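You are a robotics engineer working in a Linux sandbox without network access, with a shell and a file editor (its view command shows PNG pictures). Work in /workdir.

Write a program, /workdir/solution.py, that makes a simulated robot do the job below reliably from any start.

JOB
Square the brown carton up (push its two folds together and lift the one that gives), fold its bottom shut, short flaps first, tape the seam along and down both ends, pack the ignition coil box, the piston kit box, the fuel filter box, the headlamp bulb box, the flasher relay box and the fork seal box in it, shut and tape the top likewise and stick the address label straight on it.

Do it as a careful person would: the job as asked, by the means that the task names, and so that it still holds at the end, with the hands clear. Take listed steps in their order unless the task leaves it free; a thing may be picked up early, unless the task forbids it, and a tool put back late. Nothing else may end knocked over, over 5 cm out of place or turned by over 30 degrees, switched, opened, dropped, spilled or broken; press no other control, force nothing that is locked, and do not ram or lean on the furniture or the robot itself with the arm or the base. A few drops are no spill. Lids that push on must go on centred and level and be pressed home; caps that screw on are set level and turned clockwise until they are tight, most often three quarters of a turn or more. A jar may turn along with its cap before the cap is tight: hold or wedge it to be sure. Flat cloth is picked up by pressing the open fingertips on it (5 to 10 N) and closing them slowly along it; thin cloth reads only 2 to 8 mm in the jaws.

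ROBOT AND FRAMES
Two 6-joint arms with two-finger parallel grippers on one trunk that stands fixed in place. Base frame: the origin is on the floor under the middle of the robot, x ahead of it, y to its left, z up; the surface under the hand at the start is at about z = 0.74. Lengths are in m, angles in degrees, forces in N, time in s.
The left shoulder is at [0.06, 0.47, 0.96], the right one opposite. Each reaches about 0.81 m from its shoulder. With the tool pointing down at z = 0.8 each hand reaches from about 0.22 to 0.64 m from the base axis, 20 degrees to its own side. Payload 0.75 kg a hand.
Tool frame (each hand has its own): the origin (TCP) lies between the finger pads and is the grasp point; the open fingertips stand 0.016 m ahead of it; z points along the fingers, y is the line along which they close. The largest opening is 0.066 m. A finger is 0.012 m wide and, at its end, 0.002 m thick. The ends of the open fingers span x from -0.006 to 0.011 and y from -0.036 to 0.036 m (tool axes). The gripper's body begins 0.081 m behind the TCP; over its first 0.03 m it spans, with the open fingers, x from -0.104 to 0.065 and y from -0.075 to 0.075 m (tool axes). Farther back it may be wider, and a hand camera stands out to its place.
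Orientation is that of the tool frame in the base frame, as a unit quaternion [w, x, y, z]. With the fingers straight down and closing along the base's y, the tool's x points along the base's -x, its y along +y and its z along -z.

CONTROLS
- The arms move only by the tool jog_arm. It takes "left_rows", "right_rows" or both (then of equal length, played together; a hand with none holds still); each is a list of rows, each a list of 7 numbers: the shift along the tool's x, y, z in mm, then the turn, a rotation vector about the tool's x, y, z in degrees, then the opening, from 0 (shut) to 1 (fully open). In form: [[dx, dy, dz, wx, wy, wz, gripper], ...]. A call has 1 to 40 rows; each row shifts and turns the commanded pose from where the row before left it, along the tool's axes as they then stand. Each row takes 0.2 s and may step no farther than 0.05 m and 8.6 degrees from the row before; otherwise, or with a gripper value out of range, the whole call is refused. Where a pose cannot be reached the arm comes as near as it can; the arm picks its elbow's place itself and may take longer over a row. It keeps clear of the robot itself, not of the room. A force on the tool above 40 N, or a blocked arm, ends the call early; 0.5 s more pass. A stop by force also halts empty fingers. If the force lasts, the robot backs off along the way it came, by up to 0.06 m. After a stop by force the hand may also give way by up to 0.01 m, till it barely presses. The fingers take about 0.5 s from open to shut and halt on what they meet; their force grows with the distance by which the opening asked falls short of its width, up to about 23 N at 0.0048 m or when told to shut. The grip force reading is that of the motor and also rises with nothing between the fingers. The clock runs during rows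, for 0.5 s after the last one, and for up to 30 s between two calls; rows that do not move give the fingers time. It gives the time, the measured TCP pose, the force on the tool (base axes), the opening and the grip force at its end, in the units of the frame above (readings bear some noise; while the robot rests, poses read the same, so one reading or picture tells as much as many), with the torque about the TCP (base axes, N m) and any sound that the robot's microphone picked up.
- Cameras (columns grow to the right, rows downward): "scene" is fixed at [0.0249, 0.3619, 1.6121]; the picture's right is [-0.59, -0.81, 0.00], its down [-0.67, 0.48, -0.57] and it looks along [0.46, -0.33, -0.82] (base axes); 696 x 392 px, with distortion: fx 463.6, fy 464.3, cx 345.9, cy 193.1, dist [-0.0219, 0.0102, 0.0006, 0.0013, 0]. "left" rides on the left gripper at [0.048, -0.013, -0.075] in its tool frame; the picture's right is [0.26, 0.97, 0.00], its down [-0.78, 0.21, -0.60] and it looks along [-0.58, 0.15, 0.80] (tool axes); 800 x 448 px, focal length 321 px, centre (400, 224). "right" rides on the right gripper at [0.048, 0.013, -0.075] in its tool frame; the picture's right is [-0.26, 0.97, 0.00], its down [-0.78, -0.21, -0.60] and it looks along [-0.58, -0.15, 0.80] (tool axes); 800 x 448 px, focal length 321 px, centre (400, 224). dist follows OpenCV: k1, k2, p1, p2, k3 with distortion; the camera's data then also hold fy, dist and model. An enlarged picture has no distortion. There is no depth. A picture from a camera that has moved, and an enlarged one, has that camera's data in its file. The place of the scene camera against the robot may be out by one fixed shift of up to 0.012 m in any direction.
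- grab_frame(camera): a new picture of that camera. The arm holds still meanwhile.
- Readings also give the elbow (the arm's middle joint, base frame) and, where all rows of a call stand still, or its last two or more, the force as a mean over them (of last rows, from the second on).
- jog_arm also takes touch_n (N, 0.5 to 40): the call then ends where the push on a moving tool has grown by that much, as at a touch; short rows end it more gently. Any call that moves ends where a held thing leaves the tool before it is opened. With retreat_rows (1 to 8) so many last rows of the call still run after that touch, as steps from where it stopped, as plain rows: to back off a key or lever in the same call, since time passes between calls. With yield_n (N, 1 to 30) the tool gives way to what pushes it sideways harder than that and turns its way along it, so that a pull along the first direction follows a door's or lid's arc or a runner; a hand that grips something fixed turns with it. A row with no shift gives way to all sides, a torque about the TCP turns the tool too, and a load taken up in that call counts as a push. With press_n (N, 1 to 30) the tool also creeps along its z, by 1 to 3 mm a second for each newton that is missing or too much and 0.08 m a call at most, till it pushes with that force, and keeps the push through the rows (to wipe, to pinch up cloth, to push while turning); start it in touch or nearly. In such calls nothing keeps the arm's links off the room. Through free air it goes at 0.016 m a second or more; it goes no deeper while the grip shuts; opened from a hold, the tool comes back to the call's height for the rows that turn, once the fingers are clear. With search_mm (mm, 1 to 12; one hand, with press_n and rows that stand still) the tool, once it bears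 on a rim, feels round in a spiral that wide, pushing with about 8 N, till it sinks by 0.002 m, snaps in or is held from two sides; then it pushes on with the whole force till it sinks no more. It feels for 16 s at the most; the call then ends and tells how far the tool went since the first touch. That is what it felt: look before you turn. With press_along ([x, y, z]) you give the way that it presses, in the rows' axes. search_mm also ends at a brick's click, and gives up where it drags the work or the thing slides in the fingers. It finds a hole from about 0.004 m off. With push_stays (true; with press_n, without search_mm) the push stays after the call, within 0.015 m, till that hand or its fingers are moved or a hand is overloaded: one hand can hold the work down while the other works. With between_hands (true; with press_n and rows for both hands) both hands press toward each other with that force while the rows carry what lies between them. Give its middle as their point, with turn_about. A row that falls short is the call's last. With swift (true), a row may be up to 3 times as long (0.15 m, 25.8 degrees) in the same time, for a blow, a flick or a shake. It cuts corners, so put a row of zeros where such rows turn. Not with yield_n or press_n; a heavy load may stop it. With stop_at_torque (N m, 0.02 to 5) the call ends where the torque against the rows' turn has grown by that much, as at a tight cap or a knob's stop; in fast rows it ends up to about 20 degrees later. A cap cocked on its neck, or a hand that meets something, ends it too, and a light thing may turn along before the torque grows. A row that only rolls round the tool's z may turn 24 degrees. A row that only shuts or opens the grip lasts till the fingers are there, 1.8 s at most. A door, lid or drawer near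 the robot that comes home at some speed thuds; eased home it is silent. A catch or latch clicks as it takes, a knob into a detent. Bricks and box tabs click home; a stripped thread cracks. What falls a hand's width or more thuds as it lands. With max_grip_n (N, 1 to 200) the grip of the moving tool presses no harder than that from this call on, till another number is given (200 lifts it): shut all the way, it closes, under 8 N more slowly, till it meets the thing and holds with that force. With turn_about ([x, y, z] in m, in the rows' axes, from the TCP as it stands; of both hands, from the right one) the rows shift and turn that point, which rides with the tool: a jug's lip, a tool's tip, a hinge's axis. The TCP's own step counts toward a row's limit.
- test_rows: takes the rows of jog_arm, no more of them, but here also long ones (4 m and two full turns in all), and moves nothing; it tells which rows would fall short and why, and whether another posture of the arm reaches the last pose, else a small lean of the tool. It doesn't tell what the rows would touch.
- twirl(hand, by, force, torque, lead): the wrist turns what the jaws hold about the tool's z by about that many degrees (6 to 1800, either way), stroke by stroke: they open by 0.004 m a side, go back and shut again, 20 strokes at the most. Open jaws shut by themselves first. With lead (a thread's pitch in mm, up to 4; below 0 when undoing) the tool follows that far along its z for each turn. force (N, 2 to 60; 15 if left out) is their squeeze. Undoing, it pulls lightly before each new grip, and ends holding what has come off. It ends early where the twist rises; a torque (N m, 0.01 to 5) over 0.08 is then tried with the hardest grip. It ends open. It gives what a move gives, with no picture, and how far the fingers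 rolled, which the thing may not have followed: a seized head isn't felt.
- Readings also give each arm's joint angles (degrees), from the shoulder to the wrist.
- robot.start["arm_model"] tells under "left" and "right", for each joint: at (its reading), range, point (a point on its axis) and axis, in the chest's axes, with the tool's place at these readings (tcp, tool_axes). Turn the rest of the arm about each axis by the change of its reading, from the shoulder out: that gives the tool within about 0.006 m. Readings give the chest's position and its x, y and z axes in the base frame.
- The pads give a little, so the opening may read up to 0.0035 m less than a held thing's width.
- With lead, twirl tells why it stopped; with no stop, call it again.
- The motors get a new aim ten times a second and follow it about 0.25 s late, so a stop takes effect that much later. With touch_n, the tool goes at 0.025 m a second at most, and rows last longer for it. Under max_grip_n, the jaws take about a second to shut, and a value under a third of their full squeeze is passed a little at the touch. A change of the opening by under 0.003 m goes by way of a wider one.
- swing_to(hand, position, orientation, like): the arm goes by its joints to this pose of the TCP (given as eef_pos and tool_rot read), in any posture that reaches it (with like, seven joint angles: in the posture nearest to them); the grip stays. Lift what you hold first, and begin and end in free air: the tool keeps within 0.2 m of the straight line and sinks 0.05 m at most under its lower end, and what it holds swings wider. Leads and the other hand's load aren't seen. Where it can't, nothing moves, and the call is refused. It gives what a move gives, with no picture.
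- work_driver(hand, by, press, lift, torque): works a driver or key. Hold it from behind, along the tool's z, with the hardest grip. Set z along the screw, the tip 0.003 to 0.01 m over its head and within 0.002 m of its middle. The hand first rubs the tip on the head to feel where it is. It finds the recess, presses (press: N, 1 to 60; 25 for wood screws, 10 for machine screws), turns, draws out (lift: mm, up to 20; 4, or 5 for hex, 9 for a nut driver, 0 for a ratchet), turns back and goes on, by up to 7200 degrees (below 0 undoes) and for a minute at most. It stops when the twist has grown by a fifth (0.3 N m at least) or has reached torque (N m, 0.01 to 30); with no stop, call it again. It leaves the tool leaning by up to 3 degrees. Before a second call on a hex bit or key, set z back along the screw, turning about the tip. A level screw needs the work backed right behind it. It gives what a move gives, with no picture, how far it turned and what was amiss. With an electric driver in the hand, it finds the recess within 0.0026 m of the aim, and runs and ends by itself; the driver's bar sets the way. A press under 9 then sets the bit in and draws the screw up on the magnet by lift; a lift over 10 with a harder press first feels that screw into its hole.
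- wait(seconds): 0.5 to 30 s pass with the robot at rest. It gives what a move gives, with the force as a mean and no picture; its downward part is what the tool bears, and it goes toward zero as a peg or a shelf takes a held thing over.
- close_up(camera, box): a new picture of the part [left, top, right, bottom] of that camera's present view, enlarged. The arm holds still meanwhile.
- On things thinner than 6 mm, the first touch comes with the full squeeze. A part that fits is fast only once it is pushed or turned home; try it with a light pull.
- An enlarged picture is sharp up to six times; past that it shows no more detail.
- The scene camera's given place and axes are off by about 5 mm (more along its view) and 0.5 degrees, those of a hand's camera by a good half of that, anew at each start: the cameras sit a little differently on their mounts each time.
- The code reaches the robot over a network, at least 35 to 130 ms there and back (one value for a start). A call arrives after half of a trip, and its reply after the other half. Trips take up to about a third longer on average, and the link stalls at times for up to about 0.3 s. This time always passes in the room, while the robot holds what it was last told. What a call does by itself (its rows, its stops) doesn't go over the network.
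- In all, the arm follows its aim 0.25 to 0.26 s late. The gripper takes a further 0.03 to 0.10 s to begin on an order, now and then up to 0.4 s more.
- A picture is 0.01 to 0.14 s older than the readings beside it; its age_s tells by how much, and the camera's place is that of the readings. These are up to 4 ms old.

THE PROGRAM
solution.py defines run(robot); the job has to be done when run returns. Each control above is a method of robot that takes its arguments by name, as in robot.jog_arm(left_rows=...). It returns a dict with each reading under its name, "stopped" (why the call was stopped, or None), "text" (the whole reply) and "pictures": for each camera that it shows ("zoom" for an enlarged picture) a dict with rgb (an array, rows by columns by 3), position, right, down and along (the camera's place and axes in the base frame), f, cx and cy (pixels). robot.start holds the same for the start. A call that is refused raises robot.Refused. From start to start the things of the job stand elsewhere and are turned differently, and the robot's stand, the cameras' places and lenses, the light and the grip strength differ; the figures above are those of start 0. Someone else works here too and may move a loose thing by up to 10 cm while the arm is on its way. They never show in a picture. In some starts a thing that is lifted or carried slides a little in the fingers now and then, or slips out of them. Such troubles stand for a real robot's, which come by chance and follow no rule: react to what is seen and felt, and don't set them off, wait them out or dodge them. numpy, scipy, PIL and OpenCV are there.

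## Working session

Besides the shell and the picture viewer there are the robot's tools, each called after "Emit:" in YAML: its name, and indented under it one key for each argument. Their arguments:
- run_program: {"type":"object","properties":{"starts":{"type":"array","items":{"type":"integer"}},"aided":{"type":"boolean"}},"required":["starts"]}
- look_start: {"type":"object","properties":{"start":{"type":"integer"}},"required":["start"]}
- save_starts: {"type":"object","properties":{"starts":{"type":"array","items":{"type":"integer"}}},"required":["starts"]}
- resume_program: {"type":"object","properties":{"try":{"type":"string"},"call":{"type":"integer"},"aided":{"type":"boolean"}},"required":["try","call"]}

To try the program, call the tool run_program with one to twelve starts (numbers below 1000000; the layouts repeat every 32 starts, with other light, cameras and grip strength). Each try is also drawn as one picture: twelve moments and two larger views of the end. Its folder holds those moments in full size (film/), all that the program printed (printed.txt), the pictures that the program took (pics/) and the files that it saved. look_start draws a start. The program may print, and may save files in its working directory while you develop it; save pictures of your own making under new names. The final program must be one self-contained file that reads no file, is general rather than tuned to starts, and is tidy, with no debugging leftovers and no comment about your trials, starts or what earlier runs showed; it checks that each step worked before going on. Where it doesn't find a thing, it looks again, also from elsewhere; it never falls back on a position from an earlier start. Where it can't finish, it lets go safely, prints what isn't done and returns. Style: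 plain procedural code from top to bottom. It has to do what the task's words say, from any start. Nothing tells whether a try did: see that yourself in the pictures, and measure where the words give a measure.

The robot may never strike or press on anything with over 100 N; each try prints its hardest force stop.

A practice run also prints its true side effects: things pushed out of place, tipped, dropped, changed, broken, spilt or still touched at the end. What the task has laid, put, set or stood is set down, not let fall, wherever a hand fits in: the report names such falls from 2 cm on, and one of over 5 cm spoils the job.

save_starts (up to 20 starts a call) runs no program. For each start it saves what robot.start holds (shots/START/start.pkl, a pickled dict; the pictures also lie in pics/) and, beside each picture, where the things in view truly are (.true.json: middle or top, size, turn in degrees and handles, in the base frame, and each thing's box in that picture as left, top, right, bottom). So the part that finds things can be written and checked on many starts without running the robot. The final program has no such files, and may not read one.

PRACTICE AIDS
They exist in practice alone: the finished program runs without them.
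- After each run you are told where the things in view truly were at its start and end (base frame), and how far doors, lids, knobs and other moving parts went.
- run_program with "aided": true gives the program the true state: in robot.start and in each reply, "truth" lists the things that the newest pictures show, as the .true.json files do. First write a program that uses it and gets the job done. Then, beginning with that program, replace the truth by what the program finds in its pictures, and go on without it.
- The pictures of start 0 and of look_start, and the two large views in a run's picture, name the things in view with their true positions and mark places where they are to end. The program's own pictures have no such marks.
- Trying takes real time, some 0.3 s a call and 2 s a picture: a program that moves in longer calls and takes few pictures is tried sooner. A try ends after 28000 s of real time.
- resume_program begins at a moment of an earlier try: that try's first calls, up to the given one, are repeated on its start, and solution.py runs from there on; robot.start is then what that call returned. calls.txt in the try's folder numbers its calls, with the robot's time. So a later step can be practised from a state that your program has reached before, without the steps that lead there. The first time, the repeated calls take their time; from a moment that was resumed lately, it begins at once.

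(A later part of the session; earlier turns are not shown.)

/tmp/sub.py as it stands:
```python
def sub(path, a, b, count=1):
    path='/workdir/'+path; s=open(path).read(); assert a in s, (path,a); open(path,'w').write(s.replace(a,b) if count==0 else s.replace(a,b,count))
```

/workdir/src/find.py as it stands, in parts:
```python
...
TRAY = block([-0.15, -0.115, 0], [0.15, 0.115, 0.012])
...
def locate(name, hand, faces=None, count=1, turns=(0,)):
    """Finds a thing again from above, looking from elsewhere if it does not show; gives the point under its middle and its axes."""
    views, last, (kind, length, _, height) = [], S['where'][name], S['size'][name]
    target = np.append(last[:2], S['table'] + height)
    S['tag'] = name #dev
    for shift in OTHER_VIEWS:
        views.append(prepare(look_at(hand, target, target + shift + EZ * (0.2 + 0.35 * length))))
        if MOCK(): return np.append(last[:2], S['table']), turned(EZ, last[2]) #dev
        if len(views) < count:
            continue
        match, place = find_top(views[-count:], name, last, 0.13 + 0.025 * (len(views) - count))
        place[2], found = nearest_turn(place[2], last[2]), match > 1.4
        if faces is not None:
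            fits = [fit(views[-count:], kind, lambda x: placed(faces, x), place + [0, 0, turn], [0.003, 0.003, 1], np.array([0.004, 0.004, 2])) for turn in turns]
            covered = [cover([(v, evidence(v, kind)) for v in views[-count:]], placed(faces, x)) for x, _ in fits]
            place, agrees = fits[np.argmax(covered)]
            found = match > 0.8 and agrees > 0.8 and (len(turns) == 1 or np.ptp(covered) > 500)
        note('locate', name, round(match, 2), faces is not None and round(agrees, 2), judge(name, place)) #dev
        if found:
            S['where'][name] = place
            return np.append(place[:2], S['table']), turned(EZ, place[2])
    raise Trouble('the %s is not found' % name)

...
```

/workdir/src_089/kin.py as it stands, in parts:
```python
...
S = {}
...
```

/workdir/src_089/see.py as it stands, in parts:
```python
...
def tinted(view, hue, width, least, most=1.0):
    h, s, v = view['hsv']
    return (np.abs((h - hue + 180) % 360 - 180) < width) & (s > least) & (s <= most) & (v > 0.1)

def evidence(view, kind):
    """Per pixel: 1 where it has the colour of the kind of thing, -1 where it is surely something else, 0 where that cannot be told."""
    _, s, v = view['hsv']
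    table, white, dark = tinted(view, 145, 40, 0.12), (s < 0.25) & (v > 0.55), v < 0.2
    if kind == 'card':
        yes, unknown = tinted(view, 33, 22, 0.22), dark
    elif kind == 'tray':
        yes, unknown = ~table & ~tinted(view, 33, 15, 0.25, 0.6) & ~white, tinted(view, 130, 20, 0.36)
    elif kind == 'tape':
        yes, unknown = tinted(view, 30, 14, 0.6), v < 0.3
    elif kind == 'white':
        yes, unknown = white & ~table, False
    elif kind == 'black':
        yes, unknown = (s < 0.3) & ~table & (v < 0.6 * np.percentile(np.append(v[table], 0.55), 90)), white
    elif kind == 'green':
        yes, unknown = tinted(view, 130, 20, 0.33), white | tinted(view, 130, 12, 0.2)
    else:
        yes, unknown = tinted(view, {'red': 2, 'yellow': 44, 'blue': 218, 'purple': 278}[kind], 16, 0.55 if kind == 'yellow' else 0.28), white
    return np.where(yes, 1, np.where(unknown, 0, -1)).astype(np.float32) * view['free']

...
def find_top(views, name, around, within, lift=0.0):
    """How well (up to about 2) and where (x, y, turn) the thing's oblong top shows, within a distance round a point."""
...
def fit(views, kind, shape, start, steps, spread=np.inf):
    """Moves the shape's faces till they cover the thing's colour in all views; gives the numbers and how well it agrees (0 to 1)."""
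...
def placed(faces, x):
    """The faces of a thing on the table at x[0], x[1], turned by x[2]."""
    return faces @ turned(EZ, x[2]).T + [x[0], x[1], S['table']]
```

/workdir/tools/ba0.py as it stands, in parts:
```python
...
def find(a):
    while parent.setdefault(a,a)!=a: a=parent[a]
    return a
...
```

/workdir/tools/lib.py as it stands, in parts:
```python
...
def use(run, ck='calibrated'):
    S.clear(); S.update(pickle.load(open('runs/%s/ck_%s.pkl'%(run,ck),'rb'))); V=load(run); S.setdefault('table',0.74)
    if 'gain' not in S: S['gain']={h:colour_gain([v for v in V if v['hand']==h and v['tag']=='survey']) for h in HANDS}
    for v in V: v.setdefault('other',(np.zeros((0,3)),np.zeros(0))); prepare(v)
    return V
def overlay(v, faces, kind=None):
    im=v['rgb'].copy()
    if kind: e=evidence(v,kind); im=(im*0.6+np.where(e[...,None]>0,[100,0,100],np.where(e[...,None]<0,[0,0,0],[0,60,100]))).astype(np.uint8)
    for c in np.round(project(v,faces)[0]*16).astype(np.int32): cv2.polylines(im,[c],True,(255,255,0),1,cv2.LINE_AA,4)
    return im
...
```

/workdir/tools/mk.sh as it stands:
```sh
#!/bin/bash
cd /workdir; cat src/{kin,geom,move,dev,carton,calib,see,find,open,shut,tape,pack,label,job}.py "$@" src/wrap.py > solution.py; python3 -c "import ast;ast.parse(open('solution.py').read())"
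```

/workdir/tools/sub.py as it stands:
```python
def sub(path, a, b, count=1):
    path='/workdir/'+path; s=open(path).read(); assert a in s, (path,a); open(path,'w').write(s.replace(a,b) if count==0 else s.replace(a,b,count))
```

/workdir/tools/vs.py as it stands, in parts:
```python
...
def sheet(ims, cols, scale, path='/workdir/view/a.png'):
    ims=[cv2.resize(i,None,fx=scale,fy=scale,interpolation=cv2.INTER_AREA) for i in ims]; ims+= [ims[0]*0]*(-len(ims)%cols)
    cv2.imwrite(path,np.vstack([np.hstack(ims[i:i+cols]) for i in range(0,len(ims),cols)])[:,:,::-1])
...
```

View /workdir/view/a.png

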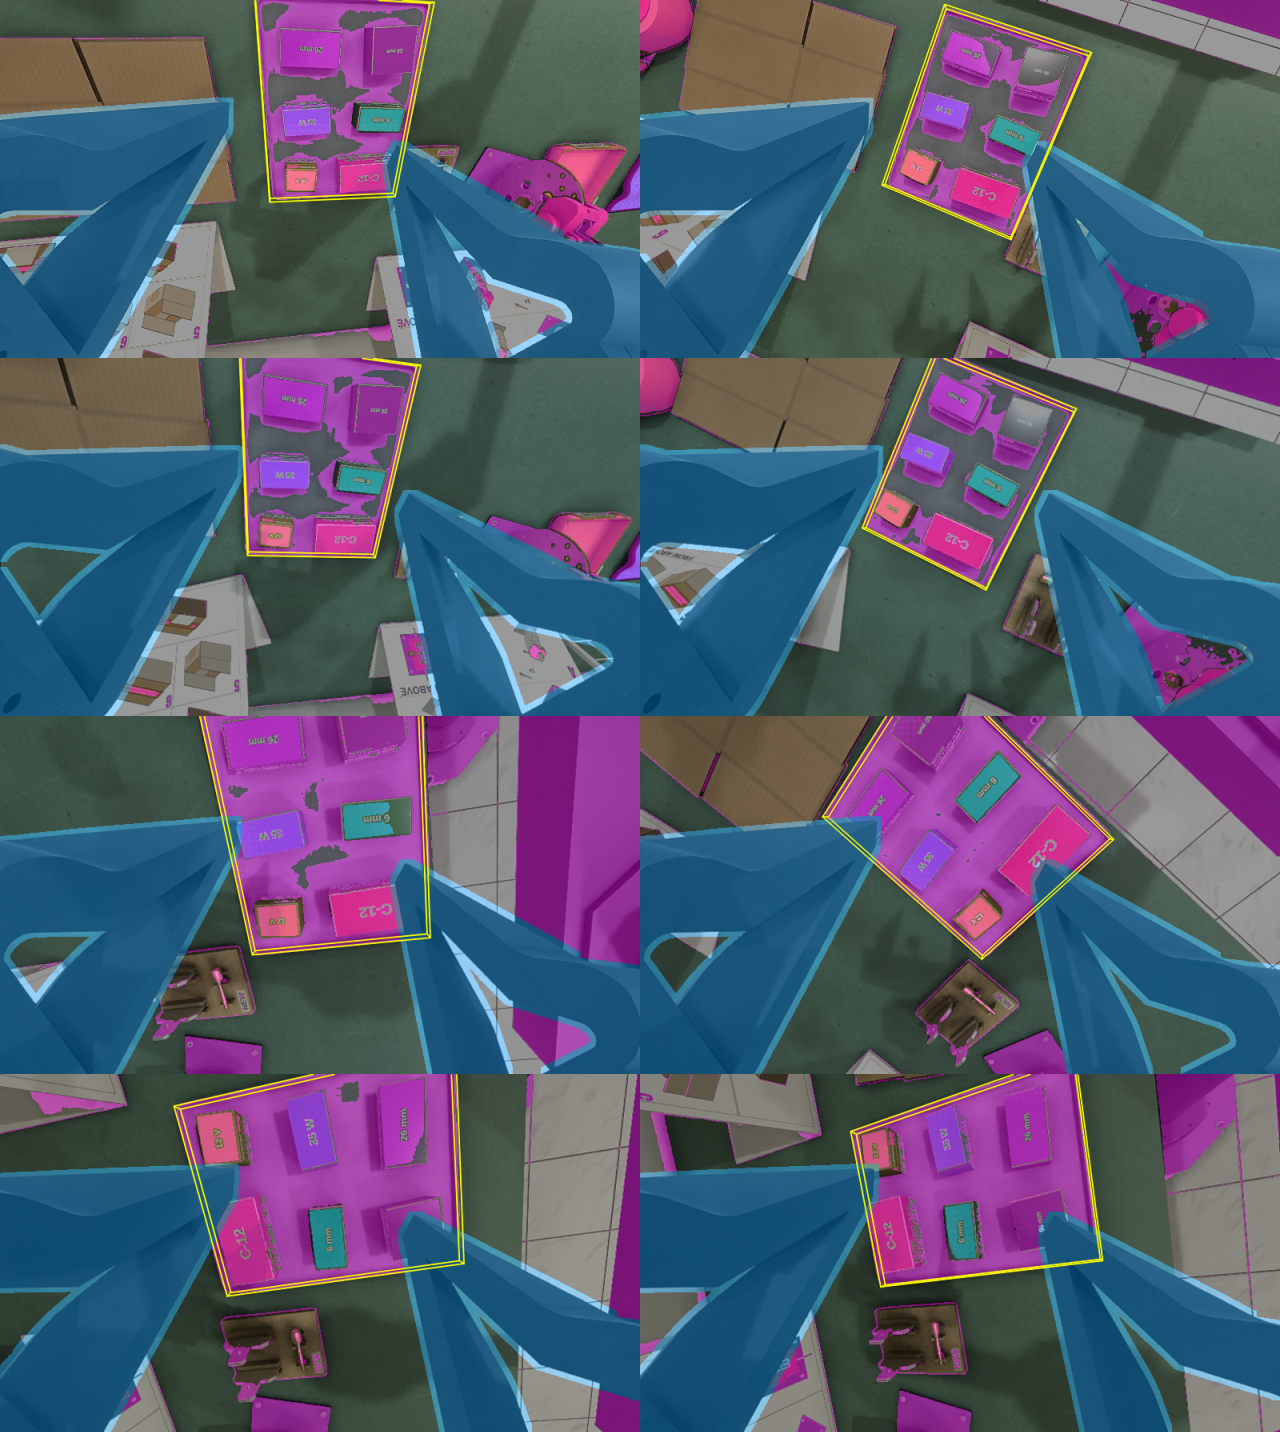

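```bash
cd /workdir && python3 - <<'E'
exec(open('tools/sub.py').read())
sub('src/see.py', "yes, unknown = ~table & ~tinted(view, 33, 15, 0.25, 0.6) & ~white, tinted(view, 130, 20, 0.36)", "yes, unknown = ~table & ~tinted(view, 33, 15, 0.25, 0.6) & ~(white & (v > 0.8)), tinted(view, 130, 20, 0.36) | white")
E
cat > /tmp/t.py <<'E'
exec(open('/workdir/tools/lib.py').read())
import glob
ims=[]
for r in ['092_start31','092_start26','092_start17','092_start44']+[d[5:] for d in sorted(glob.glob('runs/08[56]_start*'))]:
    try: V=use(r,'find_the_things')
    except Exception: continue
    m,pl=find_top([v for v in V if v['tag']=='survey'],'tray',np.array([0.43,0.3]),0.2); print(r,'survey',round(m,2),((pl-S['where']['tray'])*[1e3,1e3,1]).round(), end=' | ')
    W=[v for v in V if v['tag']=='tray']
    sets=[W[k:k+2] for k in range(len(W)-1)] if W else [[v for v in V if v['tag']=='fork seal box'][-1:]]
    for W in sets:
        if not W: continue
        m,pl=find_top(W,'tray',S['where']['tray'],0.13)
        x,a=fit(W,'tray',lambda x: placed(TRAY,x),pl,[0.003,0.003,1],np.array([0.004,0.004,2]))
        print(round(m,2),round(a,2),((x-S['where']['tray'])*[1e3,1e3,1]).round(),end='; ')
    print(flush=True)
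    if W: ims.append(overlay(W[-1], placed(TRAY,x),'tray'))
    del V
sheet(ims[:16],4,0.5)
E
timeout 250 python3 /tmp/t.py
```

```text
092_start31 survey 1.6 [-3. -0.  0.] | 1.27 0.95 [-2.  4.  1.]; 1.07 0.8 [-5. 36. -1.]; 1.09 0.96 [-5. 39. -0.]; 1.55 0.96 [-4. 39. -2.]; 1.6 0.96 [-4. 39. -1.]; 1.61 0.95 [-4. 39. -1.]; 
092_start26 survey 1.72 [0. 0. 0.] | 1.59 0.98 [-1.  2. -1.]; 1.59 0.97 [-1.  2. -1.]; 1.62 0.97 [-1.  2. -1.]; 1.7 0.97 [-2.  2. -1.]; 
092_start17 survey 1.49 [0. 0. 0.] | 1.58 0.74 [-4. -4.  0.]; 
092_start44 survey 1.65 [0. 0. 0.] | 1.29 0.96 [-0.  0. -0.]; 
085_start21 survey 1.66 [0. 0. 0.] | 0.85 0.86 [-3.  4.  1.]; 
085_start26 survey 1.71 [ 3. -0.  0.] | 
085_start33 survey 1.52 [0. 0. 0.] | 0.81 0.98 [1. 3. 1.]; 
085_start36 survey 1.64 [0. 0. 0.] | 0.83 0.94 [-2. -0.  1.]; 
085_start38 survey 1.59 [0. 0. 0.] | 0.85 0.99 [-2.  2.  0.]; 
085_start39 survey 1.61 [0. 0. 0.] | 0.7 0.98 [2. 8. 2.]; 
085_start42 survey 1.52 [0. 0. 0.] | 0.86 0.99 [-1. -1.  1.]; 
085_start45 survey 1.67 [0. 0. 0.] | 0.81 0.99 [-2.  2.  1.]; 
086_start26 survey 1.72 [0. 0. 0.] | 1.05 0.98 [ 1. 17.  3.]; 
086_start32 survey 1.55 [0. 0. 0.] | 1.03 0.99 [-1.  1.  0.]; 
086_start34 survey 1.62 [0. 0. 0.] | 1.07 0.99 [-4. 12. -1.]; 
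086_start35 survey 1.55 [0. 0. 0.] | 1.05 0.98 [-0.  2.  0.]; 
086_start37 survey 1.72 [0. 0. 0.] | 1.17 0.99 [-2. 12.  1.]; 
086_start40 survey 1.65 [0. 0. 0.] | 1.12 0.99 [  -2.    5. -179.]; 
086_start41 survey 1.68 [0. 0. 0.] | 1.01 0.99 [-2.  4.  0.]; 
086_start58 survey 1.69 [0. 0. 0.] | 1.05 0.99 [-1. 13.  2.]; 
```

View /workdir/view/a.png

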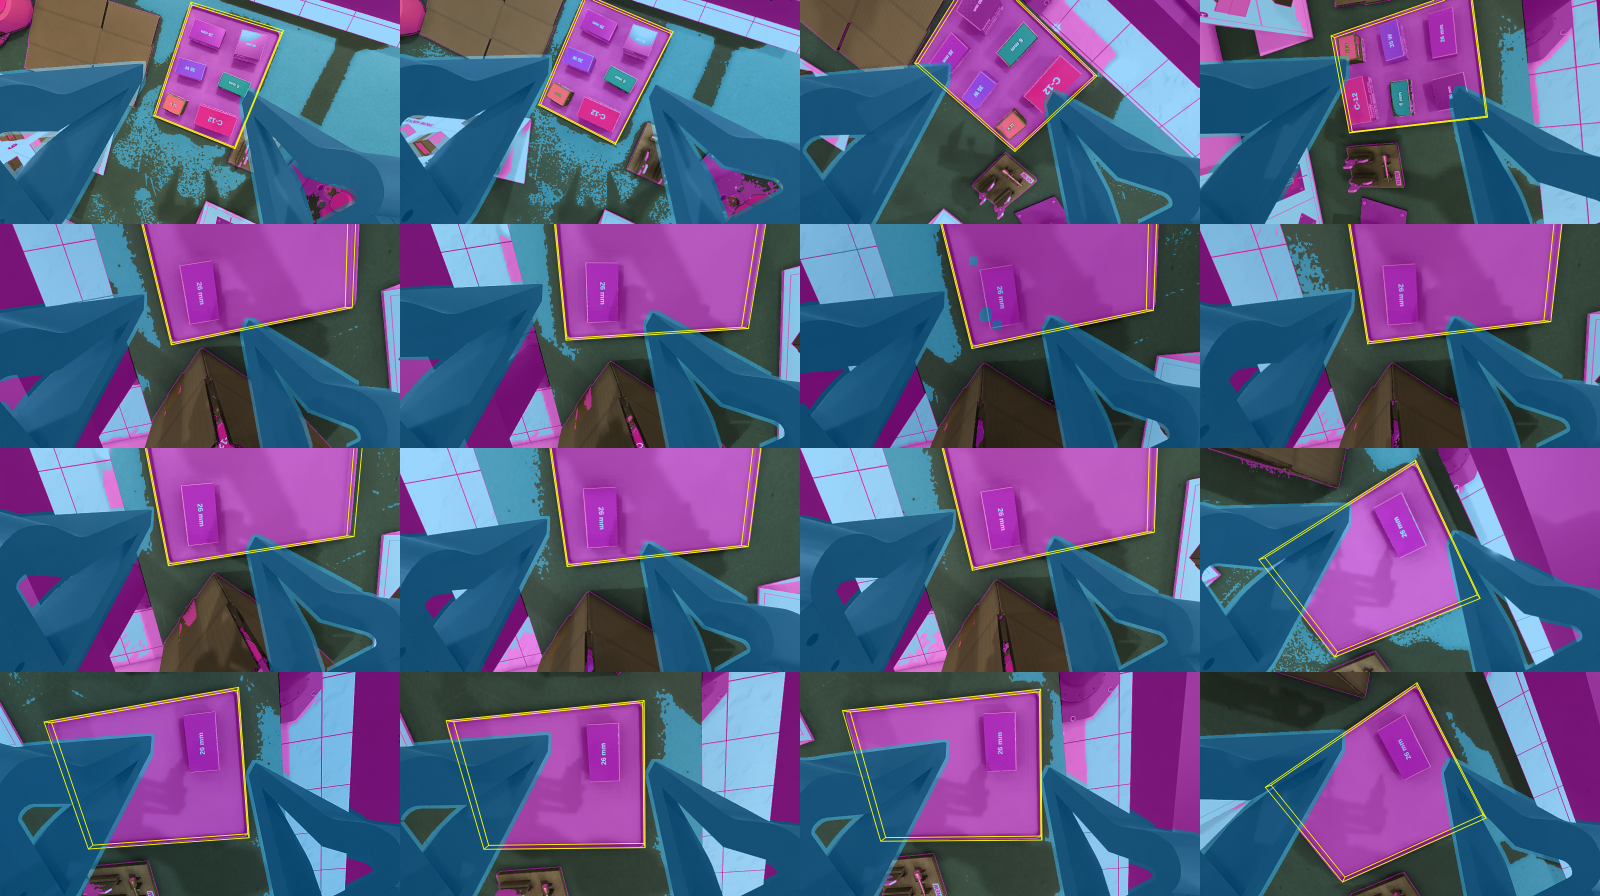

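```bash
cd /workdir && python3 - <<'E'
exec(open('tools/sub.py').read())
sub('src/see.py', "tinted(view, 130, 20, 0.36) | white", "tinted(view, 130, 20, 0.36) | white & ~table")
E
sed -i "s/+\[d\[5:\] for d in sorted(glob.glob('runs\/08\[56\]_start\*'))\]//" /tmp/t.py; python3 /tmp/t.py; tools/mk.sh; tools/m.sh 31 | tail -1
```

```text
092_start31 survey 1.6 [-3. -0.  0.] | 1.26 0.95 [-2.  4.  1.]; 1.06 0.86 [-5. 35. -1.]; 1.08 0.95 [-5. 39. -0.]; 1.54 0.94 [-3. 40. -1.]; 1.6 0.95 [-4. 39. -1.]; 1.61 0.94 [-2. 39. -1.]; 
092_start26 survey 1.71 [0. 0. 0.] | 1.58 0.97 [-1.  2. -1.]; 1.59 0.97 [-1.  2. -1.]; 1.62 0.97 [-1.  2. -1.]; 1.7 0.96 [-2.  2. -1.]; 
092_start17 survey 1.48 [0. 0. 0.] | 1.57 0.74 [-4. -4.  0.]; 
092_start44 survey 1.64 [0. 0. 0.] | 1.28 0.96 [-0.  0. -0.]; 
mock ok, t=1227
```

```bash
cd /workdir && python3 - <<'E'
exec(open('tools/sub.py').read())
sub('src/find.py', "found = match > 0.8 and agrees > 0.8 and (len(turns) == 1 or np.ptp(covered) > 500)", "found = match > 0.8 and agrees > (0.65 if found else 0.8) and (len(turns) == 1 or np.ptp(covered) > 500)")
E
tools/mk.sh; tools/m.sh 3 | tail -1
```

```text
mock ok, t=1198
```

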